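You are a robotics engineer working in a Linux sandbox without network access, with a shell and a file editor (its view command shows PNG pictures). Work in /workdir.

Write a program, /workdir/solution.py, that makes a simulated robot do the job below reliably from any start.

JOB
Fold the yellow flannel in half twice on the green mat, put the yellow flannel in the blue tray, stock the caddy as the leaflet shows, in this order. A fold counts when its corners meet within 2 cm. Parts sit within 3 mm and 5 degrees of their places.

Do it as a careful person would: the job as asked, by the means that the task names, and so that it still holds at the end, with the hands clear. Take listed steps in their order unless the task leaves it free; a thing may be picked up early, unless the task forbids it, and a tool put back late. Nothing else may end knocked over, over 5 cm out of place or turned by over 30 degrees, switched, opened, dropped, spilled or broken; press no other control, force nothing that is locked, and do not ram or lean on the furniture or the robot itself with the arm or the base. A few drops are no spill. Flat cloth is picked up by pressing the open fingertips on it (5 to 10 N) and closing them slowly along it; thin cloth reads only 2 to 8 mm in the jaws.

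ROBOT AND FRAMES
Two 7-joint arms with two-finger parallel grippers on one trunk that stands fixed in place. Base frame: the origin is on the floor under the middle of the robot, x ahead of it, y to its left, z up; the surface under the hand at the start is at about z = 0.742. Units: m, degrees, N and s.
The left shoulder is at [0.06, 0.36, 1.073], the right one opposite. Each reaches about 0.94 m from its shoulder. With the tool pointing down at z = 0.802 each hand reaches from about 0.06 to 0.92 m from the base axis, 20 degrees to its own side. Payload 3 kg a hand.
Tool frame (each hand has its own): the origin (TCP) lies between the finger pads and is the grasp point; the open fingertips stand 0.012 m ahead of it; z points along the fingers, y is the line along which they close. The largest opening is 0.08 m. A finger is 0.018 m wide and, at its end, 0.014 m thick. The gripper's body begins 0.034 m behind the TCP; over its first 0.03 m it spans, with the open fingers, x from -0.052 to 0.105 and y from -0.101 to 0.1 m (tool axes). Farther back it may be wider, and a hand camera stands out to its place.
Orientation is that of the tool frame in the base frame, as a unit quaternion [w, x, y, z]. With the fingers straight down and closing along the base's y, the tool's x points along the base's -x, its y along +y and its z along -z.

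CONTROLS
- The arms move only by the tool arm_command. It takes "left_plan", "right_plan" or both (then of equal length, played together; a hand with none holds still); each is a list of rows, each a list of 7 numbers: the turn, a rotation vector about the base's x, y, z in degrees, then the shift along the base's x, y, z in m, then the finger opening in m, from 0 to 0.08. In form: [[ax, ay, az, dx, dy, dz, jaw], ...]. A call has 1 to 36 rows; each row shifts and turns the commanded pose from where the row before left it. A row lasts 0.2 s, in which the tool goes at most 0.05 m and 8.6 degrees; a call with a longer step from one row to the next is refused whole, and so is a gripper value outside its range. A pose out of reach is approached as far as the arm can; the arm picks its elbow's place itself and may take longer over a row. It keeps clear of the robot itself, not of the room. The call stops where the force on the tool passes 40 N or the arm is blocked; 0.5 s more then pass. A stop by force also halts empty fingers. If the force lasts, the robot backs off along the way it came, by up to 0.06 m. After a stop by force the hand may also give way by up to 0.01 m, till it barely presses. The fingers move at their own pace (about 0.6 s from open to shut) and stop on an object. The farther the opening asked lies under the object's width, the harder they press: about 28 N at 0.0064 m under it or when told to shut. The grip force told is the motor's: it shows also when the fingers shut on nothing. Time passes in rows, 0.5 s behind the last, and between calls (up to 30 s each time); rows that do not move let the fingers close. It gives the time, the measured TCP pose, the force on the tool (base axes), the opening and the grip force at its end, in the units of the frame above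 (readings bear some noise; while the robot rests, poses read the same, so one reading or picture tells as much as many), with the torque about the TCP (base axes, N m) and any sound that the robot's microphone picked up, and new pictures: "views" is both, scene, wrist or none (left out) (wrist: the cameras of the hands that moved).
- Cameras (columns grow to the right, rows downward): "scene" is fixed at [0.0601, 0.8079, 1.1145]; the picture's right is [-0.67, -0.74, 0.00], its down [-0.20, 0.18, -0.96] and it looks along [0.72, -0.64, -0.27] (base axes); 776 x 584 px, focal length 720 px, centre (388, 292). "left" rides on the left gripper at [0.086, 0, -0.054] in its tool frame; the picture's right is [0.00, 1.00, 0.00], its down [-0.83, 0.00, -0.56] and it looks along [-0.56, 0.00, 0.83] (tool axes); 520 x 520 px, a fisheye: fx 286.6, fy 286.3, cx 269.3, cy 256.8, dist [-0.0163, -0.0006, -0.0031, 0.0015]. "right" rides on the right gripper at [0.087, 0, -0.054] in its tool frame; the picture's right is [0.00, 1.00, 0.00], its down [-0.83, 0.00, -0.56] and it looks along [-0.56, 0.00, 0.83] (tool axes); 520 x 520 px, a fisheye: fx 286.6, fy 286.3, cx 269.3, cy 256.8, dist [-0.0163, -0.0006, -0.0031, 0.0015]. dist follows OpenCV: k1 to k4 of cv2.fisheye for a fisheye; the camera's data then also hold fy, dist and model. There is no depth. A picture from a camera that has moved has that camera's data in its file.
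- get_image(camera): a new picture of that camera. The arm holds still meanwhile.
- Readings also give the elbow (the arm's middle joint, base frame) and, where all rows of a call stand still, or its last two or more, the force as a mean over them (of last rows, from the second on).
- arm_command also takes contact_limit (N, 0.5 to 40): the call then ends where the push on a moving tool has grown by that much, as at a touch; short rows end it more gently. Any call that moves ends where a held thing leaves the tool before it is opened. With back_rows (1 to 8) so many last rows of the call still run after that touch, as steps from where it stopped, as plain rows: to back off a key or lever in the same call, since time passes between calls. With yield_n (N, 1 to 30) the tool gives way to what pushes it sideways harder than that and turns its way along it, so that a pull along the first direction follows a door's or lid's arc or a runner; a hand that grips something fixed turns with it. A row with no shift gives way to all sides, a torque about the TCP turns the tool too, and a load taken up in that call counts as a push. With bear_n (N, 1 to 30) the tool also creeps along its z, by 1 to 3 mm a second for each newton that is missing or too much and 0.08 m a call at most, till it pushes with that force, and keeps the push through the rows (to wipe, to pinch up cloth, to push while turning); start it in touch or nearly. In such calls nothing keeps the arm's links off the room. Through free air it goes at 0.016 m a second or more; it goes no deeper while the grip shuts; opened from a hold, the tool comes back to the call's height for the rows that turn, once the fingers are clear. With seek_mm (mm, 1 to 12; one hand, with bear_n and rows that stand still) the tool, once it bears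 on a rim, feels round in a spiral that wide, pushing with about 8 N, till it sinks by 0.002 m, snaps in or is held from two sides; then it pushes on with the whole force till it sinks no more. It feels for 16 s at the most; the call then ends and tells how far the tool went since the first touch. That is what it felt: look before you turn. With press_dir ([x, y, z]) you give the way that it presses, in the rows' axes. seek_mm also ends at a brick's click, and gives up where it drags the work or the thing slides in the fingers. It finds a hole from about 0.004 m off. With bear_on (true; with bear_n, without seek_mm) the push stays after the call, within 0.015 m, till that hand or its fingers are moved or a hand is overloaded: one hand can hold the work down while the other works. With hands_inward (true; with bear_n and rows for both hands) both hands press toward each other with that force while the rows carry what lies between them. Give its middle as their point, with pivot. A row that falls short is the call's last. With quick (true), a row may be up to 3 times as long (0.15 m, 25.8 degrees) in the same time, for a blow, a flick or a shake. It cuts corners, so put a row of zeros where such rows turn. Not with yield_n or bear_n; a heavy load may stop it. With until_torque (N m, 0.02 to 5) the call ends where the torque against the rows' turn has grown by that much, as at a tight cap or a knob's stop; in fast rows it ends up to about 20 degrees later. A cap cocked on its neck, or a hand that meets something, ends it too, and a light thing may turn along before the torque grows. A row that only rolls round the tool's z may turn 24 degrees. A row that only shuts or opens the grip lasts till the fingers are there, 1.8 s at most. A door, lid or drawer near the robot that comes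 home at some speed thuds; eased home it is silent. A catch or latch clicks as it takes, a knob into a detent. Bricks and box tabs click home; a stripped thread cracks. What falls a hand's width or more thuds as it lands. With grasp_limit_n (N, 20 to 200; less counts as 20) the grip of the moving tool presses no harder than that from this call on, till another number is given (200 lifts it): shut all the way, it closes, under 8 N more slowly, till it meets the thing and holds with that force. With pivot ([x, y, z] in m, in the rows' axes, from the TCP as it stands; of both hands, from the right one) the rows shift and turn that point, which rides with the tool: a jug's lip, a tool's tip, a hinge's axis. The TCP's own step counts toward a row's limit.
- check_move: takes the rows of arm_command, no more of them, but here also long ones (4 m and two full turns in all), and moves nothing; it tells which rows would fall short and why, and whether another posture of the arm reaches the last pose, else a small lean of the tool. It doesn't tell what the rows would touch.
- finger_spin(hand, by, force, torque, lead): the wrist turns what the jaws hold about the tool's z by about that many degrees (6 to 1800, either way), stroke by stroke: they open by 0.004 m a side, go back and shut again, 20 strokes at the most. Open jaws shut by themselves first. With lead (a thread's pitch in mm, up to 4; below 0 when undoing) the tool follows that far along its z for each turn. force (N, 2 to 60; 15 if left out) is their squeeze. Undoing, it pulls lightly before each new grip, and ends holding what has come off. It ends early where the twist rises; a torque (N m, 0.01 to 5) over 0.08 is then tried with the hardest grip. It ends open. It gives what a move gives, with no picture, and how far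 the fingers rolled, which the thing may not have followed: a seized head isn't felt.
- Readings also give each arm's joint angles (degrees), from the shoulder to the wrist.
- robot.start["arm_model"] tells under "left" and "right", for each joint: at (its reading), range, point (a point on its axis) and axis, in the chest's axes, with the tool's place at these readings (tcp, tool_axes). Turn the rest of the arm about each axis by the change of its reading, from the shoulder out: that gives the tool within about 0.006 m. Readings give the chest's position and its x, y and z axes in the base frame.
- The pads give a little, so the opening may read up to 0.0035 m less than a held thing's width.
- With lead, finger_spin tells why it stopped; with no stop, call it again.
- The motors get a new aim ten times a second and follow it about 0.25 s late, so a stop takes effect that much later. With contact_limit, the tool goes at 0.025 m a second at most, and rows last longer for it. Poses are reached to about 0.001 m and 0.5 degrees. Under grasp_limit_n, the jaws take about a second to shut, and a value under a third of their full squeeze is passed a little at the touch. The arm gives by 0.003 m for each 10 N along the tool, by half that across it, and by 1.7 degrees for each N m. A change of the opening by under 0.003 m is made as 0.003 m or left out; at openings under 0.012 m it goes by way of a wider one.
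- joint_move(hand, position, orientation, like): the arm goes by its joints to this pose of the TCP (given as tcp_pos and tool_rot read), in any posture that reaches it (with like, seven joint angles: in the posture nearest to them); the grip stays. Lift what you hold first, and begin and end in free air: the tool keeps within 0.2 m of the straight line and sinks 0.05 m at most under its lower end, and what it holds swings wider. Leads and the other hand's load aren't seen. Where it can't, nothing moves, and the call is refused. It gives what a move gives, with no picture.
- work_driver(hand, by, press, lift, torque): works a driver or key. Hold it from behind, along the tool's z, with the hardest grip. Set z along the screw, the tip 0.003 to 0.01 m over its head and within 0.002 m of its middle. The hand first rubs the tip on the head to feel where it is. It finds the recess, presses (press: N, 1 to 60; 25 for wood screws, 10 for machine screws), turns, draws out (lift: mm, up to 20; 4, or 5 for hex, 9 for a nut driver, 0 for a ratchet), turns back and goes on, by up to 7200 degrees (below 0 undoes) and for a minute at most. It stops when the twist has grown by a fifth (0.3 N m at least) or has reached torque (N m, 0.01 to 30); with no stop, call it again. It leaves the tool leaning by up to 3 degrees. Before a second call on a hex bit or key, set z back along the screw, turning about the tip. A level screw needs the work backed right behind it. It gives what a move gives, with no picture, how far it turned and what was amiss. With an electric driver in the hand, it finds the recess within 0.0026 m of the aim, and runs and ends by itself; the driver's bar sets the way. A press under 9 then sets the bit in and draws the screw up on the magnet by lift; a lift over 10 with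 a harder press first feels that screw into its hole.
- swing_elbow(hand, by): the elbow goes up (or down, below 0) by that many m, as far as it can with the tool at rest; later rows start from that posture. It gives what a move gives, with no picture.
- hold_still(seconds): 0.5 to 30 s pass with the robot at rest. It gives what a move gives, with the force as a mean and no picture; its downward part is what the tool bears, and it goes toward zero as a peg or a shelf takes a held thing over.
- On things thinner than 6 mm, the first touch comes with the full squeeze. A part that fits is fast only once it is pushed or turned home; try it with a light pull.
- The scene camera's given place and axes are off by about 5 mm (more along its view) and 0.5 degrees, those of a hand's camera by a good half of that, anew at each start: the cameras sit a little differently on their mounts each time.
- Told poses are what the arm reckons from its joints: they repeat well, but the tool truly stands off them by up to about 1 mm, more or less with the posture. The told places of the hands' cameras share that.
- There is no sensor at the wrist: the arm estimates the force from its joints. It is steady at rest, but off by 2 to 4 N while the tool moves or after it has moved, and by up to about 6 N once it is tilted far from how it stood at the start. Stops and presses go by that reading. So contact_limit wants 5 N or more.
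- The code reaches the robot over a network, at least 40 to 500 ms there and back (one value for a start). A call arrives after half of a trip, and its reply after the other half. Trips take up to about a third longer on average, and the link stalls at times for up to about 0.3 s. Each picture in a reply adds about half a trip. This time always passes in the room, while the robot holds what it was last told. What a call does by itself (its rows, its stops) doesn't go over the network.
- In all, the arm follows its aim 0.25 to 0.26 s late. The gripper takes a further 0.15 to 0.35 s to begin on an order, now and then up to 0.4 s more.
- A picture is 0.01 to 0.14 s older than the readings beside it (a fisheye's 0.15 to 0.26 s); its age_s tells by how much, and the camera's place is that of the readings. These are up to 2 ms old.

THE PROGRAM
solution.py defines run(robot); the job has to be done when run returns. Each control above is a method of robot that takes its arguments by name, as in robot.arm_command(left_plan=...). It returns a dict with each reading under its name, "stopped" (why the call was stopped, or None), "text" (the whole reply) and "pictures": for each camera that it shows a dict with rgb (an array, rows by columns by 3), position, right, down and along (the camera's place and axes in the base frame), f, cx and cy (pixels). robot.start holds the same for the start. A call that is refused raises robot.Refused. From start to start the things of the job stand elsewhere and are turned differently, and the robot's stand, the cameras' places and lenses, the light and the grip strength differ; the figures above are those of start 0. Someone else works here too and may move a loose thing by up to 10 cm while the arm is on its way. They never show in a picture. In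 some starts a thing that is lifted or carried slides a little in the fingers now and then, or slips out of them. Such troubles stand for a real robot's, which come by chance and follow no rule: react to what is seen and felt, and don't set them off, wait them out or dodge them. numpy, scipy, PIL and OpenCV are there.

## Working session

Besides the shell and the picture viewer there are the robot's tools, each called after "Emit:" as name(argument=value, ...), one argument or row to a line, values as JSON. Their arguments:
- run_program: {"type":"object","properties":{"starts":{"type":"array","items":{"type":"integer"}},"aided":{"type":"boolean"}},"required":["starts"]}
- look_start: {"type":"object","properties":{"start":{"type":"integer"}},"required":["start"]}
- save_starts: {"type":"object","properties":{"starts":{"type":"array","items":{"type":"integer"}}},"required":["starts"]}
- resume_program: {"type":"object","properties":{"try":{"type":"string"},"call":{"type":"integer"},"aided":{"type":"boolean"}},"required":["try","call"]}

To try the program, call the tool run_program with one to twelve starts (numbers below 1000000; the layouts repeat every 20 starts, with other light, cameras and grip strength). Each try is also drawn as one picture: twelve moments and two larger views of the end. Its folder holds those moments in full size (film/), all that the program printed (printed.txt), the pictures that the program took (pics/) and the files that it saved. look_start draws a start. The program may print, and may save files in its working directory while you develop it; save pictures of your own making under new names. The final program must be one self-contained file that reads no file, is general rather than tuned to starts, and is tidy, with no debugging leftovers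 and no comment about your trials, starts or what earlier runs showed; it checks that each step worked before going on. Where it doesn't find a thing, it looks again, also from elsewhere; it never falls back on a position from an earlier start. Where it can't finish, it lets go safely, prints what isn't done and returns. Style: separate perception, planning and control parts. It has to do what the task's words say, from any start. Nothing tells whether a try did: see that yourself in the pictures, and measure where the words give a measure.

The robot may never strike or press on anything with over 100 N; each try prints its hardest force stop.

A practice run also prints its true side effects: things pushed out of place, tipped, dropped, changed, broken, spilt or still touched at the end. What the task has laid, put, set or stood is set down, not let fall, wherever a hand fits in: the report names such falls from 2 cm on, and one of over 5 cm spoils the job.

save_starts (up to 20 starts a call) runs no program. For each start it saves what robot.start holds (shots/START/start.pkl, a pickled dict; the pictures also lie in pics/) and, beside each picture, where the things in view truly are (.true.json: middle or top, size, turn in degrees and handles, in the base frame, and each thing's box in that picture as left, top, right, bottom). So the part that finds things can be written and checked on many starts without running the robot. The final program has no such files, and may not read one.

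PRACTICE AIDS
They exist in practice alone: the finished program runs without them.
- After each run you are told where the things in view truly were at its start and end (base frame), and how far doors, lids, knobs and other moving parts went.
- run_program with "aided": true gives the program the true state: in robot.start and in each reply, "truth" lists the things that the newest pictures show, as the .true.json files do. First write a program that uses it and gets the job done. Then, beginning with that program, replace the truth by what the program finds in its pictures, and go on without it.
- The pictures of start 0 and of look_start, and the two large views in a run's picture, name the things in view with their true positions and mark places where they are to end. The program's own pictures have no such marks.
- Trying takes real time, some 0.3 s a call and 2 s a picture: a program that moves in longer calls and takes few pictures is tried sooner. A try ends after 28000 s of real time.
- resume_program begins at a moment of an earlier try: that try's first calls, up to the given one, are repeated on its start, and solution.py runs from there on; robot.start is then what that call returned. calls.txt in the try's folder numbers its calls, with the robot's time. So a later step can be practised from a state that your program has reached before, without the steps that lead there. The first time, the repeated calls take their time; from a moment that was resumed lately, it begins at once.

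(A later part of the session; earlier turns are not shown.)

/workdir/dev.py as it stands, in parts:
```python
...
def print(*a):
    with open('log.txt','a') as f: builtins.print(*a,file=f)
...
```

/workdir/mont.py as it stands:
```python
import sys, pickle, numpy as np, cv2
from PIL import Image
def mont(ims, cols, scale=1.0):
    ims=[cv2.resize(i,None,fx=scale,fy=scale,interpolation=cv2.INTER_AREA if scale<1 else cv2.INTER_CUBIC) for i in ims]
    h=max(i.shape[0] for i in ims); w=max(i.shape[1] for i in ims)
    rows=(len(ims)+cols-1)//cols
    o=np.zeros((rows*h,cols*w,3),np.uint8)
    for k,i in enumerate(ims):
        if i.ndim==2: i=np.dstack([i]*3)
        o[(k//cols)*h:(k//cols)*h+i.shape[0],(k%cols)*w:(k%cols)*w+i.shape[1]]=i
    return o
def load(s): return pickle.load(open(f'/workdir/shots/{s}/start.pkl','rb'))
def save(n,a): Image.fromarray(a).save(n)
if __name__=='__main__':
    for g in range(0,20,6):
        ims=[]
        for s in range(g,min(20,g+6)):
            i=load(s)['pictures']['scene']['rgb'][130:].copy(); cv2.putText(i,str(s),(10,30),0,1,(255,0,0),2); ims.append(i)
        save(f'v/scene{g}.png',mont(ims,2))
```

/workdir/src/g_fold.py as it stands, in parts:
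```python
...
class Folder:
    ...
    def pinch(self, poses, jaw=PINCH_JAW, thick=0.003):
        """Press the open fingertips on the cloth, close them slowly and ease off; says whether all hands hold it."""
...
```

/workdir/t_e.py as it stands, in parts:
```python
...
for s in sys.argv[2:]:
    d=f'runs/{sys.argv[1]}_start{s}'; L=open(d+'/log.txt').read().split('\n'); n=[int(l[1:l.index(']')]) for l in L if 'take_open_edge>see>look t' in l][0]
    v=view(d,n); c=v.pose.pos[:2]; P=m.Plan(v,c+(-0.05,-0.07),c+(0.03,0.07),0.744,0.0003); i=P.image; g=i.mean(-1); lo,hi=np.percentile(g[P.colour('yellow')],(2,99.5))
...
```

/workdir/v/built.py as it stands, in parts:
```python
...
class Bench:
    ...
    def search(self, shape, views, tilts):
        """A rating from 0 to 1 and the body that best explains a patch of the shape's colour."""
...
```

```bash
cd /workdir; cat t_top.py; python3 t_top.py 5 062:150:0:150; grep -n '' runs/062_start150/log.txt | sed -n 20,125p | cut -c1-230
```

```text
import sys,glob,cv2,numpy as np
from mont import mont,save
ims=[]
for a in sys.argv[2:]:
    r,s,*rg=a.split(':'); d=f'runs/{r}_start{s}'; lo,hi=map(int,rg) if rg else (0,9999)
    for f in sorted(glob.glob(d+'/top*.png'),key=lambda f:int(f.split('top')[-1][:-4])):
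        n=int(f.split('top')[-1][:-4])
        if lo<=n<=hi: i=cv2.resize(cv2.imread(f)[...,::-1],None,fx=0.47,fy=0.47,interpolation=cv2.INTER_AREA).copy(); cv2.putText(i,f'{s}:{n}',(3,14),0,0.5,(255,255,255),1); ims.append(i)
save('v/a.png',mont(ims,int(sys.argv[1])))
20:[20] travel>move>head_for t=38.4 r=2   l:[0.5993, 0.281, 1.06] F[1.0, -2.2, -0.4] T[0.24, 0.07, 0.14] w0.0801 g0.1 r0.0
21:[21] survey>look>wait t=39.7 r=1 {'seconds': 0.5} 
22:[22] work>survey>look t= r=2 {'camera': 'left'}  [[0.791, -0.049, 0.743], [0.863, -0.125, 0.743], [0.768, -0.283, 0.743], [0.779, -0.192, 0.782]] 0.26
23:[23] travel>move>head_for t=42.5 r=1   l:[0.6804, 0.1799, 1.0003] F[-0.2, 0.6, -1.9] T[-0.1, 0.03, 0.16] w0.0801 g0.1 r0.0
24:[24] survey>look>wait t=43.8 r=1 {'seconds': 0.5} 
25:[25] work>survey>look t= r=3 {'camera': 'left'}  [[0.791, -0.049, 0.743], [0.863, -0.125, 0.743], [0.768, -0.283, 0.743], [0.779, -0.192, 0.782]] 0.26
26:search caddy 0.9881 [0.81, 0.3169, 0.7558] 110.0452 0.2036
27:seated red bar 0.3704 [0.0001, -0.0001, -0.002]
28:search red bar 0.9487 [0.6682, 0.3244, 0.7675] 146.2624 0.0
29:seated blue bar 0.4786 [-0.0001, 0.0003, -0.0018]
30:search blue bar 0.9829 [0.6968, 0.1553, 0.7676] 18.0939 0.0
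31:seated orange bob 0.3059 [0.0004, 0.0001, 0.0076]
32:search orange bob 0.992 [0.643, 0.4156, 0.76] 0.0 0.0
33:seated bottle 0.3023 [-0.0, 0.0002, -0.0007]
34:search bottle 0.8288 [0.7652, 0.1648, 0.7765] 0.0 0.0
35:seated white bar 0.2434 [0.0002, -0.0002, -0.0008]
36:search white bar 0.8547 [0.566, 0.2887, 0.7676] 156.132 0.0
37:seated grey bob 0.2617 [0.0001, 0.0002, 0.0053]
38:search grey bob 0.9143 [0.6678, 0.2098, 0.762] 0.0 0.0
39:[26] survey>move>head_for t=61.3 r=11   l:[0.5241, 0.2042, 1.0036] F[0.2, -1.0, -1.6] T[0.17, 0.1, 0.07] w0.0801 g0.1 r-0.11 r:[0.663, -0.1546, 1.0022] F[-0.4, -0.5, -1.3] T[0.21, 0.16, 0.03] w0.0801 g0.0 r0.11
40:[27] see>look>wait t=62.6 r=2 {'seconds': 0.5} 
41:[28] survey>see>look t= r=2 {'camera': 'right'}  [[0.791, -0.049, 0.743], [0.863, -0.125, 0.743], [0.768, -0.283, 0.743], [0.779, -0.192, 0.782]] 0.26
42:open 0.2847
43:box [0.1623, 0.2739] -1.687 0.5694 0.6435
44:[29] take>move>head_for t=64.9 r=2   r:[0.7516, -0.1736, 0.9829] F[-1.6, 0.1, 0.1] T[0.03, -0.11, 0.03] w0.0801 g0.0 r0.0
45:[30] see>look>wait t=66.2 r=2 {'seconds': 0.5} 
46:[31] take>see>look t= r=2 {'camera': 'right'}  [[0.791, -0.049, 0.743], [0.863, -0.125, 0.743], [0.768, -0.283, 0.743], [0.779, -0.192, 0.782]] 0.26
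47:[32] take>first_possible>possible t= r=1  
48:[33] touch_down>move>head_for t=69.9 r=6   r:[0.8086, -0.2849, 0.766] F[-0.3, -0.5, 0.1] T[0.05, -0.05, -0.05] w0.0384 g0.1 r0.06
49:[34] pinch>touch_down>press t=72.0 r=10 {'bear_n': 9.0, 'press_dir': [0.0, 0.0, -1.0]}  r:[0.81, -0.2839, 0.7584] F[-2.9, -0.3, 9.1] T[0.33, 0.07, 0.01] w0.0387 g0.3 r0.47
50:[35] take>pinch>level t=73.9 r=14 {'bear_n': 9.0, 'press_dir': [0.0, 0.0, -1.0]}  r:[0.8099, -0.2837, 0.7573] F[1.6, -0.4, 5.9] T[0.32, 0.14, 0.0] w0.0384 g0.1 r1.58
51:[36] take>pinch>level t=75.8 r=12 {'bear_n': 9.0, 'press_dir': [0.0, 0.0, -1.0]}  r:[0.8102, -0.2838, 0.7569] F[-1.7, -0.6, 9.5] T[0.18, -0.01, -0.02] w0.0384 g0.0 r2.53
52:[37] take>pinch>level t=77.5 r=9 {'bear_n': 9.0, 'press_dir': [0.0, 0.0, -1.0]}  r:[0.8103, -0.284, 0.7571] F[-2.1, -0.1, 9.3] T[-0.03, -0.09, -0.09] w0.0384 g0.0 r3.45
53:[38] lay_from_heap>take>pinch t=80.0 r=16 {'bear_n': 9.0, 'press_dir': [0.0, 0.0, -1.0]}  r:[0.8112, -0.2852, 0.7574] F[-0.1, -2.9, 9.3] T[0.16, -0.21, -0.11] w0.0021 g7.6 r3.66
54:[39] lay_from_heap>take>pinch t=82.2 r=12   r:[0.8084, -0.284, 0.7644] F[0.0, -0.5, -0.1] T[0.16, -0.11, -0.18] w0.0018 g7.3 r3.71
55:[40] lay_from_heap>move>head_for t=85.8 r=23   r:[0.6836, 0.0143, 1.2121] F[-0.4, -1.5, 0.0] T[0.22, -0.15, -0.06] w0.0018 g6.9 r1.4
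56:[41] lay_from_heap>move>head_for t=90.2 r=19   r:[0.6834, -0.3736, 0.8614] F[-0.4, 0.5, -0.8] T[-0.05, -0.07, -0.09] w0.0018 g7.4 r0.21
57:[42] take>move>head_for t=92.8 r=9   l:[0.7234, -0.025, 0.9623] F[-2.2, -1.1, -0.4] T[0.1, -0.23, 0.21] w0.0801 g0.1 r0.11
58:[43] see>look>wait t=94.0 r=5 {'seconds': 0.5} 
59:[44] take>see>look t= r=3 {'camera': 'left'}  [[0.726, -0.093, 0.745], [0.661, -0.102, 0.743], [0.663, -0.396, 0.796], [0.644, -0.206, 0.743]] 0.26
60:[45] take>first_possible>possible t= r=2  
61:[46] touch_down>move>head_for t=98.6 r=11   l:[0.7633, -0.1127, 0.7627] F[0.3, -0.6, 0.1] T[-0.05, 0.23, 0.2] w0.0384 g0.6 r-0.05
62:[47] pinch>touch_down>press t=100.6 r=10 {'bear_n': 9.0, 'press_dir': [0.0, 0.0, -1.0]}  l:[0.7638, -0.1135, 0.76] F[-2.5, 1.1, 9.5] T[-0.24, 0.25, 0.04] w0.0384 g0.0 r-0.45
63:[48] take>pinch>level t=102.4 r=7 {'bear_n': 9.0, 'press_dir': [0.0, 0.0, -1.0]}  l:[0.7641, -0.1136, 0.7599] F[-4.5, 2.8, 9.9] T[-0.05, 0.26, 0.1] w0.0384 g0.1 r-1.08
64:[49] take>pinch>level t=104.2 r=7 {'bear_n': 9.0, 'press_dir': [0.0, 0.0, -1.0]}  l:[0.7641, -0.1131, 0.7603] F[-0.2, -0.8, 7.1] T[0.21, 0.2, 0.24] w0.0384 g0.1 r-2.26
65:[50] lay_from_heap>take>pinch t=106.6 r=11 {'bear_n': 9.0, 'press_dir': [0.0, 0.0, -1.0]}  l:[0.7658, -0.112, 0.7602] F[1.7, 1.8, 7.8] T[0.05, 0.2, 0.07] w0.003 g3.3 r-2.23
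66:[51] lay_from_heap>take>pinch t=109.3 r=15   l:[0.7633, -0.1123, 0.7669] F[-0.4, -0.7, -1.5] T[0.05, 0.08, 0.1] w0.0015 g26.7 r-2.25
67:diagonal 0.2897
68:[52] carry>move>head_for t=113.3 r=25   l:[0.5034, -0.0747, 1.0417] F[0.9, -1.0, -3.5] T[0.05, 0.04, 0.22] w0.0015 g26.8 r-0.01 r:[0.5044, -0.365, 1.042] F[-0.3, -0.3, -0.3] T[0.1, 0.05, 0.04] w0.0018 g7.0 r-0.23
69:[53] carry>move>head_for t=118.7 r=21   l:[0.8182, -0.015, 0.7978] F[0.4, -1.8, -2.5] T[0.17, 0.12, 0.25] w0.0015 g27.5 r16.67 r:[0.819, -0.304, 0.7976] F[-0.7, -1.3, -0.8] T[0.14, 0.0, 0.11] w0.0018 g7.8 r0.23
70:[54] lay_from_heap>let_go>grip t=120.3 r=7   r:[0.8189, -0.304, 0.7975] F[-0.7, -1.6, -0.7] T[0.14, 0.0, 0.1] w0.0504 g0.0 r0.23
71:[55] let_go>move>head_for t=121.5 r=6   r:[0.8186, -0.3043, 0.8569] F[-0.2, 0.5, -0.4] T[0.22, 0.04, 0.01] w0.0504 g0.0 r0.23
72:[56] take>move>head_for t=123.5 r=11   r:[0.6238, -0.2244, 0.9615] F[-0.1, -0.1, -2.0] T[0.06, 0.25, -0.15] w0.0801 g0.1 r-0.23
73:[57] see>look>wait t=124.8 r=4 {'seconds': 0.5} 
74:[58] take>see>look t= r=3 {'camera': 'right'}  [[0.808, 0.055, 0.743], [0.596, -0.172, 0.743], [0.838, -0.348, 0.777], [0.731, -0.146, 0.744]] 0.66
75:[59] take>first_possible>possible t= r=3  
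76:[60] touch_down>move>head_for t=129.0 r=10   r:[0.6289, -0.1775, 0.7584] F[-0.8, -0.9, -0.1] T[-0.02, -0.28, 0.21] w0.039 g0.1 r-0.15
77:[61] pinch>touch_down>press t=131.0 r=8 {'bear_n': 9.0, 'press_dir': [0.0, 0.0, -1.0]}  r:[0.629, -0.1777, 0.7558] F[-4.7, -2.5, 8.8] T[-0.09, -0.04, 0.14] w0.039 g0.2 r-0.15
78:[62] lay_from_heap>take>pinch t=133.5 r=9 {'bear_n': 9.0, 'press_dir': [0.0, 0.0, -1.0]}  r:[0.6301, -0.177, 0.7555] F[-1.4, 0.2, 9.7] T[-0.07, -0.01, 0.15] w0.0042 g3.4 r-0.36
79:[63] lay_from_heap>take>pinch t=135.7 r=11   r:[0.6284, -0.1786, 0.7635] F[0.3, 0.2, -0.5] T[-0.12, 0.11, 0.0] w0.0024 g27.2 r-0.31
80:side 0.2529
81:[64] carry>move>head_for t=138.8 r=20   l:[0.5029, -0.0359, 1.0419] F[0.9, -0.2, -0.3] T[0.09, 0.12, 0.22] w0.0015 g26.8 r0.08 r:[0.5033, -0.2738, 1.0418] F[-0.9, 0.0, 0.6] T[-0.08, 0.08, 0.12] w0.0024 g26.3 r0.16
82:[65] carry>move>head_for t=143.2 r=24   l:[0.8185, -0.0359, 0.7979] F[0.9, -2.6, -1.9] T[0.21, 0.28, 0.21] w0.0015 g26.9 r20.47 r:[0.8191, -0.2728, 0.7983] F[-0.5, -0.2, -0.2] T[0.0, 0.0, 0.04] w0.0024 g27.0 r0.16
83:[66] lay_from_heap>let_go>grip t=145.1 r=8   l:[0.8187, -0.0356, 0.7968] F[0.7, -2.6, -2.0] T[0.15, 0.26, 0.24] w0.0504 g0.1 r20.38 r:[0.8188, -0.2731, 0.7979] F[0.0, -0.2, -0.3] T[-0.02, 0.07, 0.09] w0.0498 g0.0 r0.16
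84:[67] let_go>move>head_for t=146.5 r=1   l:[0.819, -0.0358, 0.8567] F[-0.6, -1.1, -2.2] T[0.03, -0.05, 0.23] w0.0504 g0.1 r20.55 r:[0.819, -0.2729, 0.8574] F[0.0, 0.3, -0.3] T[-0.09, -0.01, -0.05] w0.0498 g0.1 r0.16
85:[68] survey>move>head_for t=150.0 r=4   l:[0.5235, 0.2053, 1.002] F[1.9, -1.0, -1.2] T[0.27, 0.16, 0.18] w0.0801 g0.0 r-0.11 r:[0.6627, -0.155, 1.0017] F[0.2, 0.2, -1.6] T[-0.07, -0.05, -0.15] w0.0798 g0.0 r-0.11
86:[69] see>look>wait t=151.3 r=1 {'seconds': 0.5} 
87:[70] survey>see>look t= r=2 {'camera': 'right'}  [[0.748, -0.006, 0.75], [0.824, -0.303, 0.743], [0.566, -0.242, 0.743], [0.714, -0.064, 0.743]] 0.57
88:open 0.6039
89:[71] take>move>head_for t=153.4 r=2   r:[0.6781, -0.1615, 0.9811] F[0.1, -1.5, -1.5] T[0.12, 0.08, -0.03] w0.0798 g0.1 r0.11
90:[72] see>look>wait t=154.7 r=1 {'seconds': 0.5} 
91:[73] take>see>look t= r=2 {'camera': 'right'}  [[0.748, -0.006, 0.75], [0.824, -0.303, 0.743], [0.566, -0.242, 0.743], [0.714, -0.064, 0.743]] 0.57
92:[74] take>first_possible>possible t= r=1  
93:[75] touch_down>move>head_for t=158.5 r=2   r:[0.5925, -0.2194, 0.766] F[-0.8, -0.1, -0.2] T[0.08, 0.03, 0.05] w0.0393 g0.0 r-0.54
94:[76] pinch>touch_down>press t=160.5 r=6 {'bear_n': 9.0, 'press_dir': [0.0, 0.0, -1.0]}  r:[0.5928, -0.2195, 0.7558] F[0.3, -1.2, 4.1] T[-0.02, 0.39, -0.03] w0.0393 g0.0 r-0.21
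95:[77] lay_from_heap>take>pinch t=161.7 r=5 {'bear_n': 9.0, 'press_dir': [0.0, 0.0, -1.0]} STOP stopped in row 2 (right hand): the force on the tool passed its limit at 40 N (the reading r:[0.5931, -0.2188, 0.7558] F[0.7, 0.3, 3.
96:[78] take>pinch>press t=163.3 r=7 {'bear_n': 9.0, 'press_dir': [0.0, 0.0, -1.0]}  r:[0.5931, -0.2187, 0.7557] F[-0.1, -0.1, 7.3] T[-0.05, 0.3, 0.09] w0.0297 g0.8 r-0.13
97:[79] lay_from_heap>take>pinch t=165.7 r=12 {'bear_n': 9.0, 'press_dir': [0.0, 0.0, -1.0]}  r:[0.5945, -0.2186, 0.7559] F[1.6, 1.7, 7.1] T[-0.13, 0.26, 0.05] w0.0027 g27.1 r-0.06
98:[80] lay_from_heap>take>pinch t=167.9 r=9   r:[0.593, -0.2193, 0.7654] F[-0.2, -0.1, -0.9] T[-0.13, 0.12, -0.08] w0.0024 g27.0 r-0.23
99:[81] lay_from_heap>move>head_for t=171.5 r=18   r:[0.6844, 0.0154, 1.2123] F[-1.0, -0.4, -0.9] T[0.01, -0.02, -0.12] w0.0024 g26.5 r1.65
100:[82] lay_from_heap>move>head_for t=175.9 r=17   r:[0.6833, -0.3747, 0.8625] F[0.1, 0.6, -0.8] T[-0.01, 0.0, -0.11] w0.0024 g26.7 r-0.05
101:[83] take>move>head_for t=178.1 r=11   l:[0.7232, -0.0246, 0.9625] F[0.1, -1.4, -0.3] T[0.2, -0.04, 0.18] w0.0801 g0.0 r0.11
102:[84] see>look>wait t=179.4 r=5 {'seconds': 0.5} 
103:[85] take>see>look t= r=3 {'camera': 'left'}  [[0.723, -0.097, 0.744], [0.677, -0.201, 0.743], [0.654, -0.384, 0.846], [0.668, -0.145, 0.743]] 0.24
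104:[86] take>first_possible>possible t= r=4  
105:[87] touch_down>move>head_for t=183.8 r=13   l:[0.7134, -0.1242, 0.7616] F[-0.2, -2.5, -0.6] T[0.33, 0.03, 0.19] w0.039 g0.1 r-0.2
106:[88] pinch>touch_down>press t=185.8 r=10 {'bear_n': 9.0, 'press_dir': [0.0, 0.0, -1.0]}  l:[0.7141, -0.1244, 0.7586] F[-1.4, 0.5, 8.3] T[0.2, 0.33, 0.18] w0.039 g0.3 r-0.22
107:[89] take>pinch>level t=187.6 r=9 {'bear_n': 9.0, 'press_dir': [0.0, 0.0, -1.0]}  l:[0.7144, -0.1242, 0.7583] F[-1.5, -0.1, 9.9] T[0.17, 0.19, -0.03] w0.039 g0.0 r-1.11
108:[90] lay_from_heap>take>pinch t=190.5 r=11 {'bear_n': 9.0, 'press_dir': [0.0, 0.0, -1.0]}  l:[0.7151, -0.1251, 0.759] F[0.5, -2.4, 9.2] T[0.23, 0.22, 0.19] w0.0066 g13.1 r-1.16
109:[91] lay_from_heap>take>pinch t=192.7 r=8   l:[0.7132, -0.1242, 0.765] F[-0.8, -0.9, -0.7] T[0.13, 0.05, 0.11] w0.0039 g26.9 r-1.24
110:diagonal 0.2708
111:[92] carry>move>head_for t=195.7 r=19   l:[0.5037, -0.0741, 1.0419] F[0.8, -2.5, -1.6] T[0.17, 0.1, 0.19] w0.0039 g27.0 r-0.24 r:[0.5033, -0.3454, 1.0418] F[-0.4, -0.2, -0.9] T[0.02, 0.17, -0.11] w0.0024 g27.3 r-0.11
112:[93] carry>move>head_for t=200.2 r=26   l:[0.8178, -0.0149, 0.7972] F[0.9, -2.8, -1.0] T[0.29, 0.24, 0.2] w0.0039 g26.8 r17.04 r:[0.8189, -0.2856, 0.7971] F[-0.1, 0.1, -0.7] T[0.27, 0.13, 0.02] w0.0024 g26.9 r-0.11
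113:[94] lay_from_heap>let_go>grip t=201.9 r=6   r:[0.8187, -0.2854, 0.797] F[-0.2, -0.4, -0.7] T[0.24, 0.13, -0.02] w0.0498 g0.0 r-0.11
114:[95] let_go>move>head_for t=203.1 r=5   r:[0.8183, -0.2855, 0.8566] F[-0.1, 0.8, 0.4] T[-0.03, -0.13, 0.01] w0.0498 g0.0 r-0.11
115:[96] take>move>head_for t=205.1 r=7   r:[0.6232, -0.2245, 0.9621] F[0.9, -1.8, -0.9] T[0.17, 0.1, -0.12] w0.0798 g0.1 r-0.11
116:[97] see>look>wait t=206.4 r=4 {'seconds': 0.5} 
117:[98] take>see>look t= r=4 {'camera': 'right'}  [[0.789, -0.025, 0.743], [0.759, -0.082, 0.745], [0.8, -0.297, 0.743], [0.773, -0.051, 0.748]] 0.22
118:[99] take>first_possible>possible t= r=4  
119:check right hand would fall short: row 2, 3, 4 (row 2: the arm would meet the other arm; short by 0.079 m and 5.0 degrees; no clear posture reaches the last
120:[100] take>first_possible>possible t= r=2  
121:[101] touch_down>move>head_for t=211.8 r=16  STOP stopped in row 11 (left hand): the force on the tool passed its limit at 45 N (the reading r:[0.8011, -0.0784, 0.7995] F[-1.3, 0.5, -1.6] T[0.01, -0.12, -0.09] w0.039 g0.0 r-0.
122:trouble stopped in row 11 (left hand): the force on the tool passed its limit at 45 N (the readings are from after the stop) (hand on the other arm); the commanded pose is now the measured one
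123:[102] open_out>put_down>grip t=213.2 r=5   r:[0.8011, -0.0805, 0.8013] F[-0.8, -1.0, 0.5] T[0.11, 0.0, -0.07] w0.0501 g0.2 r-0.83
124:[103] open_out>put_down>head_for t=216.9 r=14   r:[0.5226, -0.5142, 1.0014] F[-1.7, -0.3, -1.0] T[-0.05, -0.09, -0.09] w0.0501 g0.2 r-0.23
125:[104] open_out>put_down>grip t=222.8 r=17   l:[0.8126, -0.0046, 0.7722] F[-0.3, -2.9, -0.5] T[0.36, 0.17, 0.18] w0.0504 g0.0 r13.5
```

View /workdir/v/a.png

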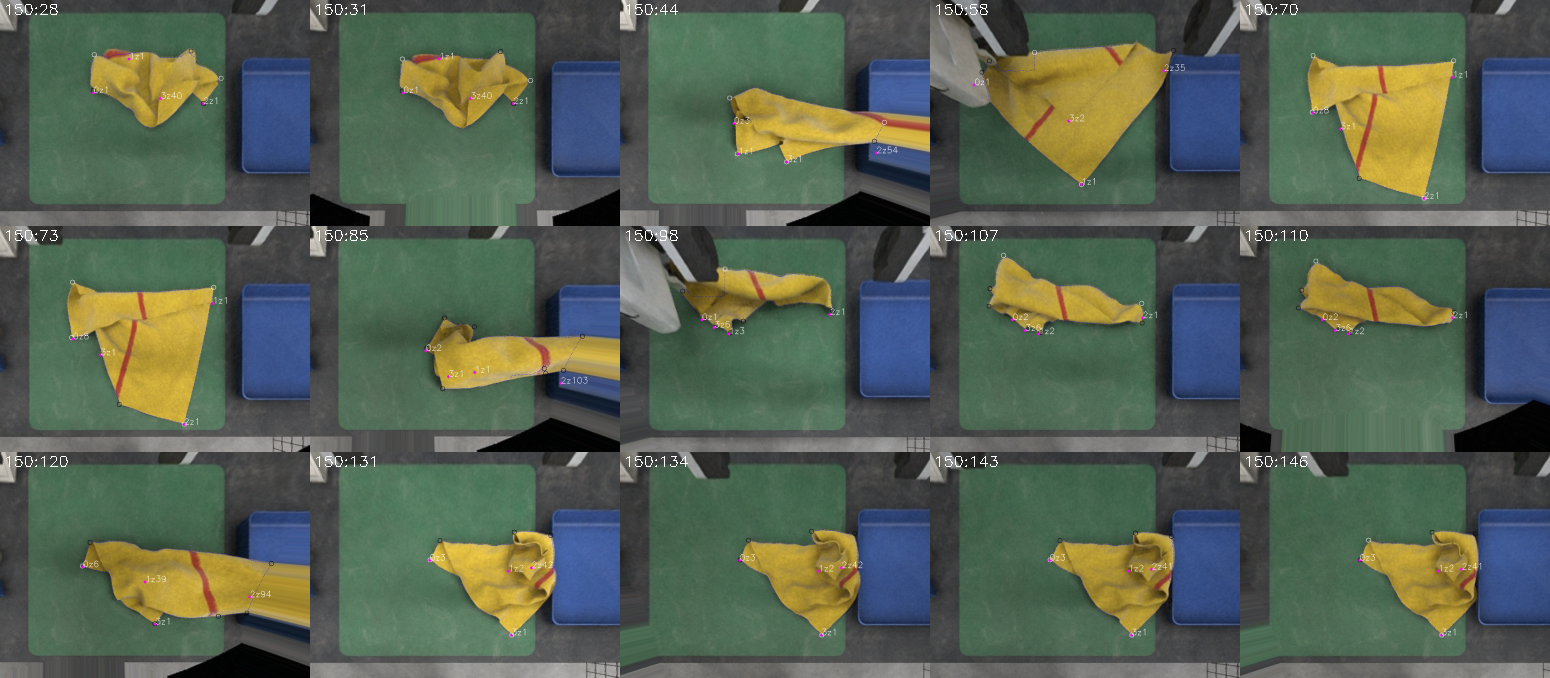

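```bash
cd /workdir; cat t_e.py; for s in 141 142 143 144 146 147 148 153 157 158 159; do echo "== $s"; grep -E 'take_open_edge>(pinch|touch_down)|pinch>(level|touch_down)' runs/062_start$s/log.txt | grep -B4 -E 'take_open_edge>pinch' | grep -E ' l:' | grep -v ' r:' | sed -E 's/\{[^}]*\}//; s/t=[0-9.]+ r=[0-9]+//; s/fold_second>//; s/take_open_edge/TOE/' | cut -c1-150; done
```

```text
from ds import *
import sys,re
ims=[]
for s in sys.argv[2:]:
    d=f'runs/{sys.argv[1]}_start{s}'; L=open(d+'/log.txt').read().split('\n'); n=[int(l[1:l.index(']')]) for l in L if 'take_open_edge>see>look t' in l][0]
    v=view(d,n); c=v.pose.pos[:2]; P=m.Plan(v,c+(-0.05,-0.07),c+(0.03,0.07),0.744,0.0003); i=P.image; g=i.mean(-1); lo,hi=np.percentile(g[P.colour('yellow')],(2,99.5))
    i=np.clip((i-0.6*lo)/(hi-0.6*lo)*170,0,255).astype(np.uint8)[::-1,::-1].copy(); cv2.putText(i,str(s),(5,20),0,0.7,(255,255,255),2); ims.append(i)
save('v/a.png',mont(ims,3))
== 141
[223] TOE>touch_down>press    l:[0.5801, -0.1032, 0.7573] F[-2.1, -0.8, 5.3] T[0.2, 0.09, 0.05] w0.0393 g0.2 r0.11
[229] pinch>touch_down>press    l:[0.5725, -0.1031, 0.7578] F[-0.9, -1.2, 9.0] T[0.38, 0.09, 0.2] w0.0393 g0.5 r-0.04
[230] TOE>pinch>level    l:[0.5727, -0.1035, 0.758] F[-1.5, -0.6, 9.0] T[0.16, 0.23, 0.19] w0.039 g0.1 r0.82
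[231] TOE>pinch    l:[0.5737, -0.1032, 0.7584] F[0.6, -0.7, 10.5] T[0.28, 0.04, 0.02] w0.0039 g16.5 r1.29
[232] TOE>pinch    l:[0.5721, -0.103, 0.7669] F[0.2, -2.3, 1.7] T[0.18, 0.19, 0.0] w0.0039 g15.5 r1.18
[345] TOE>touch_down>press    l:[0.58, -0.1058, 0.7575] F[-1.0, -0.5, 3.6] T[0.2, 0.11, 0.09] w0.0393 g0.1 r-0.11
[351] pinch>touch_down>press    l:[0.5728, -0.1062, 0.758] F[-2.5, -1.8, 9.4] T[0.48, 0.13, 0.08] w0.0393 g0.1 r-0.14
[352] TOE>pinch>level    l:[0.5723, -0.1057, 0.7575] F[-1.7, -0.3, 9.4] T[0.25, 0.23, 0.08] w0.039 g0.0 r0.88
[353] TOE>pinch>level    l:[0.5719, -0.1061, 0.758] F[-1.2, -0.2, 9.6] T[0.14, 0.19, 0.08] w0.039 g0.0 r2.14
[354] TOE>pinch    l:[0.5724, -0.1073, 0.7573] F[-2.8, -3.7, 8.9] T[0.32, 0.13, 0.28] w0.0003 g1.1 r2.41
[355] TOE>pinch    l:[0.5722, -0.1061, 0.7678] F[-0.4, -2.6, 1.8] T[0.24, 0.07, -0.03] w0.0 g0.0 r2.5
[389] TOE>touch_down>press    l:[0.5823, -0.1059, 0.7571] F[-1.2, -2.1, 4.5] T[0.24, 0.07, 0.09] w0.0387 g0.2 r-0.23
[395] pinch>touch_down>press    l:[0.576, -0.1062, 0.7579] F[-3.6, 0.8, 10.0] T[0.27, 0.22, 0.13] w0.0387 g0.2 r0.14
[396] TOE>pinch>level    l:[0.576, -0.1064, 0.7583] F[-1.0, -1.7, 8.8] T[0.15, 0.18, 0.06] w0.0387 g0.0 r0.97
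[397] TOE>pinch    l:[0.5758, -0.107, 0.7574] F[-0.5, -2.8, 8.2] T[0.28, 0.03, 0.02] w0.0018 g41.9 r1.1
[398] TOE>pinch    l:[0.5757, -0.106, 0.7672] F[0.1, -3.2, 2.3] T[0.24, 0.15, 0.15] w0.0018 g42.0 r1.22
[405] TOE>touch_down>press    l:[0.59, -0.1053, 0.757] F[-2.4, 0.3, 5.8] T[0.1, 0.04, 0.03] w0.039 g0.1 r0.0
[411] pinch>touch_down>press    l:[0.5765, -0.1054, 0.7577] F[-3.6, 0.5, 11.2] T[0.42, 0.21, 0.12] w0.039 g0.4 r-0.02
[412] TOE>pinch>level    l:[0.5765, -0.1057, 0.7578] F[-2.6, 0.4, 10.7] T[0.11, 0.1, 0.1] w0.0387 g0.0 r0.81
[413] TOE>pinch    l:[0.5765, -0.1055, 0.7572] F[-1.8, -1.7, 9.7] T[0.27, 0.05, 0.23] w0.0039 g10.3 r1.17
[414] TOE>pinch    l:[0.5762, -0.1054, 0.7662] F[-0.5, -2.0, 2.2] T[0.12, 0.11, 0.12] w0.0039 g10.0 r1.28
== 142
[143] TOE>touch_down>press    l:[0.5833, -0.1534, 0.7572] F[-0.5, 1.2, 4.5] T[0.09, 0.05, 0.15] w0.0389 g0.1 r-0.23
[149] pinch>touch_down>press    l:[0.5767, -0.1539, 0.7581] F[-2.6, 5.4, 11.4] T[0.03, 0.34, 0.03] w0.0389 g0.0 r0.04
[150] TOE>pinch    l:[0.5771, -0.1558, 0.7577] F[1.3, 1.0, 10.7] T[-0.2, 0.29, -0.09] w0.0042 g12.7 r-0.52
[151] TOE>pinch    l:[0.5762, -0.1535, 0.7656] F[0.8, 0.1, -1.8] T[0.01, 0.18, -0.08] w0.0042 g12.3 r0.06
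== 143
[264] TOE>touch_down>press    l:[0.5858, -0.2128, 0.7576] F[-1.6, 2.1, 6.0] T[-0.21, -0.16, -0.09] w0.0391 g0.0 r-0.34
[270] pinch>touch_down>press    l:[0.5788, -0.2133, 0.7585] F[-0.4, 3.1, 9.0] T[-0.04, 0.17, -0.26] w0.0391 g0.0 r0.05
[271] TOE>pinch    l:[0.5793, -0.2144, 0.7585] F[2.5, 0.6, 8.9] T[0.06, 0.13, -0.11] w0.004 g28.0 r-0.1
[272] TOE>pinch    l:[0.5786, -0.2137, 0.7665] F[3.2, 1.1, 0.4] T[-0.13, 0.11, -0.23] w0.0038 g28.1 r0.11
== 144
[342] TOE>touch_down>press    l:[0.5844, -0.1052, 0.7565] F[0.2, -2.8, 5.4] T[0.22, 0.08, 0.19] w0.0391 g0.0 r-0.34
[348] pinch>touch_down>press    l:[0.5775, -0.1051, 0.7577] F[-6.1, 8.3, 13.1] T[-0.1, -0.28, 0.01] w0.0389 g0.0 r0.14
[349] TOE>pinch    l:[0.5783, -0.106, 0.7574] F[0.4, 1.8, 9.3] T[-0.1, 0.0, 0.0] w0.0041 g28.3 r-0.14
[350] TOE>pinch    l:[0.577, -0.1047, 0.7642] F[1.8, -0.7, -0.6] T[-0.11, 0.07, -0.07] w0.0038 g27.7 r-0.14
== 146
[113] TOE>touch_down>press    l:[0.5887, 0.0482, 0.7567] F[-4.2, 0.8, 6.5] T[0.11, -0.18, 0.03] w0.0389 g0.0 r0.0
[119] pinch>touch_down>press    l:[0.5803, 0.0481, 0.7585] F[-1.3, -3.1, 4.7] T[0.22, -0.16, 0.16] w0.0391 g0.1 r0.09
[120] TOE>pinch>level    l:[0.58, 0.0475, 0.7584] F[-3.0, -0.3, 9.9] T[0.02, -0.03, 0.04] w0.0384 g0.0 r0.92
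[121] TOE>pinch    l:[0.5807, 0.0457, 0.7579] F[-0.3, -5.6, 9.2] T[0.13, -0.06, 0.17] w0.0 g21.6 r0.86
[122] TOE>pinch    l:[0.5807, 0.048, 0.7669] F[-0.4, -3.4, -0.9] T[0.23, -0.1, 0.14] w0.0 g22.1 r1.22
[156] TOE>touch_down>press    l:[0.588, 0.049, 0.7568] F[-2.9, -0.9, 7.5] T[0.08, 0.05, 0.09] w0.0388 g0.1 r0.0
[162] pinch>touch_down>press    l:[0.5795, 0.0488, 0.7586] F[0.0, -2.3, 2.5] T[0.21, -0.11, 0.06] w0.0388 g0.1 r-0.06
[163] TOE>pinch>level    l:[0.5795, 0.0487, 0.7587] F[-1.1, -1.7, 4.3] T[-0.02, -0.05, 0.11] w0.0386 g0.3 r0.79
[164] TOE>pinch    l:[0.5802, 0.0476, 0.7582] F[-0.1, -5.2, 9.9] T[0.06, -0.04, 0.18] w0.0018 g1.7 r1.13
[165] TOE>pinch    l:[0.5798, 0.0498, 0.7675] F[-0.5, -3.6, 1.8] T[0.27, -0.14, 0.15] w0.0 g21.6 r1.02
[211] TOE>touch_down>press    l:[0.5879, 0.043, 0.7572] F[-1.5, -1.9, 5.0] T[0.09, -0.11, 0.09] w0.0392 g0.2 r0.23
[217] pinch>touch_down>press    l:[0.5803, 0.044, 0.7584] F[-0.7, -2.5, 4.3] T[0.16, -0.33, 0.24] w0.0393 g0.0 r0.0
[218] TOE>pinch    l:[0.5818, 0.0436, 0.7583] F[0.2, -2.3, 9.6] T[0.17, -0.25, 0.11] w0.0036 g28.0 r-0.2
[219] TOE>pinch    l:[0.5811, 0.0443, 0.7682] F[-1.4, -2.9, 2.5] T[0.23, -0.22, 0.2] w0.0036 g27.8 r-0.09
== 147
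[156] TOE>touch_down>press    l:[0.6345, -0.1194, 0.7573] F[-1.5, -3.3, 4.9] T[0.48, -0.08, -0.22] w0.0393 g0.0 r0.0
[162] pinch>touch_down>press    l:[0.6266, -0.1196, 0.7582] F[-0.9, -0.2, 9.8] T[0.6, 0.23, -0.02] w0.0393 g0.0 r-0.02
[163] TOE>pinch>level    l:[0.6267, -0.12, 0.7585] F[-1.1, 0.9, 8.8] T[0.23, 0.16, -0.08] w0.0391 g0.0 r0.94
[164] TOE>pinch>level    l:[0.6267, -0.1203, 0.7589] F[-1.0, 2.1, 10.0] T[0.11, 0.26, -0.03] w0.0391 g0.1 r1.55
[165] TOE>pinch    l:[0.6267, -0.1213, 0.7581] F[-1.9, -0.7, 9.1] T[0.62, 0.0, 0.1] w0.0017 g1.2 r1.94
[166] TOE>pinch    l:[0.626, -0.1197, 0.7666] F[1.3, -1.0, 1.5] T[0.25, 0.11, 0.01] w0.0 g33.7 r2.11
[202] TOE>touch_down>press    l:[0.6365, -0.1136, 0.7573] F[-0.8, -0.7, 4.2] T[0.12, -0.01, -0.05] w0.0386 g0.1 r0.11
[208] pinch>touch_down>press    l:[0.6304, -0.113, 0.7584] F[-0.6, 0.4, 9.0] T[0.08, 0.07, -0.15] w0.0386 g0.0 r0.05
[209] TOE>pinch    l:[0.6319, -0.1127, 0.7587] F[1.5, -0.9, 7.5] T[0.36, -0.2, -0.01] w0.0027 g43.9 r-0.11
[210] TOE>pinch    l:[0.6307, -0.1128, 0.7672] F[1.5, -0.9, 0.7] T[0.2, 0.25, -0.19] w0.0025 g44.0 r-0.11
[338] TOE>touch_down>press    l:[0.6344, -0.112, 0.7575] F[0.2, -2.4, 2.7] T[0.39, 0.14, -0.1] w0.0386 g0.0 r-0.11
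[344] pinch>touch_down>press    l:[0.6332, -0.1121, 0.7583] F[-2.0, 0.9, 9.1] T[0.27, 0.22, -0.27] w0.0386 g0.0 r0.14
[345] TOE>pinch>level    l:[0.6331, -0.1124, 0.7587] F[1.6, 0.6, 8.9] T[0.3, 0.38, -0.26] w0.0384 g0.0 r1.0
[346] TOE>pinch>level    l:[0.633, -0.1126, 0.7591] F[1.3, -1.9, 9.6] T[0.35, 0.34, -0.13] w0.0384 g0.1 r1.97
[347] TOE>pinch>level    l:[0.6329, -0.1127, 0.7598] F[2.6, 0.2, 8.9] T[0.1, 0.46, -0.08] w0.0384 g0.2 r3.27
[348] TOE>pinch    l:[0.6332, -0.1143, 0.7589] F[2.4, -5.7, 7.6] T[0.53, 0.32, 0.14] w0.0019 g44.0 r3.45
[349] TOE>pinch    l:[0.6328, -0.1119, 0.7677] F[0.4, -1.5, 3.9] T[0.33, 0.34, 0.0] w0.0019 g43.8 r4.01
== 148
[110] TOE>touch_down>press    l:[0.5846, -0.1056, 0.7563] F[-2.4, 1.7, 4.9] T[-0.06, -0.09, 0.18] w0.039 g0.2 r-0.12
[116] pinch>touch_down>press    l:[0.5776, -0.1047, 0.7577] F[-1.1, 2.5, 4.3] T[-0.17, -0.07, -0.09] w0.039 g0.4 r0.09
[117] TOE>pinch>level    l:[0.5773, -0.1056, 0.7572] F[-1.6, 1.0, 8.7] T[0.15, 0.14, 0.03] w0.0384 g0.0 r-1.23
[118] TOE>pinch    l:[0.5777, -0.1076, 0.7572] F[2.0, -1.7, 7.8] T[-0.29, 0.09, 0.05] w0.0038 g6.8 r-1.35
[119] TOE>pinch    l:[0.5775, -0.1044, 0.7646] F[0.6, 2.5, 0.0] T[-0.21, 0.02, -0.01] w0.0016 g28.2 r-1.3
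== 153
[123] TOE>touch_down>press    l:[0.5823, -0.0058, 0.7568] F[-2.5, 4.4, 6.0] T[-0.33, -0.21, -0.06] w0.0386 g0.2 r-0.11
[129] pinch>touch_down>press    l:[0.5746, -0.0054, 0.7575] F[0.7, 1.4, 4.8] T[0.11, -0.19, 0.13] w0.0386 g0.1 r-0.3
[130] TOE>pinch    l:[0.5759, -0.0064, 0.7571] F[1.7, 1.9, 9.0] T[-0.03, -0.42, -0.09] w0.0029 g22.2 r-0.32
[131] TOE>pinch    l:[0.5748, -0.0055, 0.765] F[0.7, 3.0, -1.8] T[-0.07, -0.34, -0.13] w0.0027 g22.0 r0.04
== 157
[151] TOE>touch_down>press    l:[0.6315, -0.0567, 0.7579] F[0.0, -0.2, 4.6] T[0.02, 0.02, 0.07] w0.0386 g0.1 r0.0
[157] pinch>touch_down>press    l:[0.6234, -0.0566, 0.7584] F[-0.5, 1.7, 5.0] T[0.01, -0.1, -0.08] w0.0386 g0.1 r-0.2
[158] TOE>pinch    l:[0.6238, -0.0593, 0.758] F[0.0, -2.4, 7.9] T[0.03, -0.06, 0.05] w0.0043 g11.2 r-0.45
[159] TOE>pinch    l:[0.6233, -0.0563, 0.7653] F[0.3, 0.8, -0.8] T[-0.01, -0.04, 0.0] w0.004 g11.5 r0.14
[216] TOE>touch_down>press    l:[0.6286, -0.0579, 0.7579] F[-1.2, 0.6, 4.0] T[-0.01, -0.04, 0.01] w0.0393 g0.2 r-0.34
[222] pinch>touch_down>press    l:[0.6213, -0.0586, 0.7582] F[-2.6, 3.8, 8.2] T[0.09, -0.08, -0.05] w0.0393 g0.1 r-0.09
[223] TOE>pinch    l:[0.6222, -0.0588, 0.7577] F[-1.0, 2.1, 7.5] T[0.07, -0.29, -0.09] w0.003 g39.1 r-0.14
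[224] TOE>pinch    l:[0.6214, -0.0576, 0.7659] F[-1.3, 1.4, -1.5] T[0.01, -0.24, -0.08] w0.003 g39.1 r-0.02
== 158
[186] TOE>touch_down>press    l:[0.5773, -0.0037, 0.7569] F[0.3, -0.2, 2.5] T[0.06, 0.13, -0.08] w0.0389 g0.1 r0.0
[192] pinch>touch_down>press    l:[0.5776, -0.0047, 0.7589] F[1.8, 0.6, 2.9] T[-0.02, 0.32, -0.2] w0.0389 g0.1 r-0.14
[193] TOE>pinch    l:[0.5787, -0.0044, 0.7584] F[2.5, 1.5, 7.9] T[0.04, 0.39, -0.06] w0.0029 g6.8 r-0.05
[194] TOE>pinch    l:[0.5771, -0.0043, 0.7685] F[2.6, 0.0, -0.5] T[0.1, 0.38, -0.19] w0.0029 g6.8 r-0.16
[372] TOE>touch_down>press    l:[0.5829, -0.0056, 0.7575] F[0.5, 1.4, 4.6] T[-0.08, 0.23, 0.1] w0.0382 g0.0 r0.0
[378] pinch>touch_down>press    l:[0.5748, -0.0057, 0.7588] F[2.5, 1.3, 3.3] T[-0.06, 0.42, -0.24] w0.0385 g0.1 r-0.11
[379] TOE>pinch    l:[0.5759, -0.0052, 0.7585] F[1.1, 2.4, 10.0] T[0.15, 0.32, 0.0] w0.0032 g27.0 r0.14
[380] TOE>pinch    l:[0.575, -0.0054, 0.7682] F[1.3, 0.8, 0.0] T[-0.03, 0.2, -0.24] w0.0032 g26.7 r-0.22
== 159
[143] TOE>touch_down>press    l:[0.5847, -0.0557, 0.7574] F[1.1, 0.2, 4.0] T[0.1, 0.04, 0.09] w0.0389 g0.1 r-0.23
[149] pinch>touch_down>press    l:[0.5778, -0.0552, 0.758] F[0.0, 0.7, 9.0] T[0.29, 0.17, 0.17] w0.0389 g0.5 r-0.09
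[150] TOE>pinch>level    l:[0.5778, -0.0554, 0.7582] F[2.7, 1.1, 9.3] T[-0.16, 0.34, -0.11] w0.0389 g0.1 r0.74
[151] TOE>pinch    l:[0.5779, -0.0567, 0.758] F[1.4, -1.6, 9.7] T[0.02, 0.12, 0.07] w0.0017 g0.0 r0.66
[152] TOE>pinch    l:[0.5775, -0.0554, 0.7666] F[-0.4, 0.8, 0.4] T[0.07, -0.08, -0.01] w0.0 g19.8 r1.13
[187] TOE>touch_down>press    l:[0.5839, -0.0523, 0.7569] F[-1.5, 0.7, 4.9] T[0.26, -0.03, 0.05] w0.0389 g0.1 r-0.11
[193] pinch>touch_down>press    l:[0.5775, -0.0521, 0.7581] F[-4.1, 5.2, 15.0] T[0.32, 0.44, 0.09] w0.0389 g0.1 r-0.09
[194] TOE>pinch>level    l:[0.5774, -0.0523, 0.7583] F[0.3, 0.4, 8.9] T[-0.09, 0.32, 0.06] w0.0386 g0.0 r0.5
[195] TOE>pinch    l:[0.5777, -0.0546, 0.7583] F[2.8, -1.2, 8.9] T[-0.1, 0.27, 0.12] w0.0003 g2.4 r0.77
[196] TOE>pinch   STOP stopped in row 7 (left hand): the held thing left the tool; the commanded pose is now the  l:[0.5772, -0.0518, 0.7655] F[3.2, 0
[277] TOE>touch_down>press    l:[0.5855, -0.0537, 0.7572] F[1.9, 0.9, 3.9] T[0.11, 0.31, 0.1] w0.0389 g0.9 r-0.11
[283] pinch>touch_down>press    l:[0.5785, -0.0529, 0.7582] F[3.1, -0.1, 2.9] T[0.06, 0.24, 0.05] w0.0386 g0.0 r0.05
[284] TOE>pinch    l:[0.5794, -0.0529, 0.7585] F[3.6, -0.1, 5.4] T[0.14, 0.23, 0.03] w0.004 g25.0 r-0.04
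[285] TOE>pinch    l:[0.5785, -0.0525, 0.7667] F[2.1, -0.4, 1.0] T[0.21, 0.09, 0.12] w0.004 g25.1 r0.09
```

```bash
cd /workdir; cat > t_lv.py <<'E'
import glob,re,sys,collections,numpy as np
R=collections.defaultdict(lambda:collections.Counter())
for d in sorted(sum([glob.glob(f'runs/{r}*') for r in sys.argv[1:]],[])):
    L=[l for l in open(d+'/log.txt') if l.startswith('[')]
    i=0
    while i<len(L):
        if 'pinch>touch_down>press' in L[i]:
            j=i+1; lv=0
            while j<len(L) and 'pinch>level' in L[j]: lv+=1; j+=1
            k=j
            while k<len(L) and re.search(r'>pinch( |>press)',L[k]): k+=1
            if k>j:
                last=L[k-1]; who=last.split()[1]
                w=[float(x) for x in re.findall(r' w(-?[\d.]+)',last)]
                R[who][(min(lv,3),min(w)>0.0008 if w else None)]+=1
            i=k
        else: i+=1
for who,c in R.items(): print(who,{lv:f"{c[(lv,True)]}/{c[(lv,True)]+c[(lv,False)]}" for lv in range(4)})
E
ls runs | cut -c1-3 | uniq | tr '\n' ' '; python3 t_lv.py 05 06
```

```text
002 003 004 005 006 007 008 009 010 011 012 013 014 015 016 017 018 019 020 021 022 023 024 025 026 027 028 029 030 031 032 033 034 035 036 037 038 039 040 041 042 043 044 045 046 047 048 049 050 051 052 053 054 055 056 057 058 059 060 061 062 lay_from_heap>take>pinch {0: '114/117', 1: '53/59', 2: '22/23', 3: '15/16'}
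open_out>lay_again>pinch {0: '27/27', 1: '26/26', 2: '3/6', 3: '1/1'}
fold_and_stow>fold_first>pinch {0: '21/21', 1: '8/10', 2: '4/4', 3: '2/3'}
fold_second>take_open_edge>pinch {0: '16/17', 1: '8/13', 2: '0/2', 3: '4/4'}
fold_and_stow>fold_second>pinch {0: '18/20', 1: '5/5', 2: '1/1', 3: '0/1'}
```

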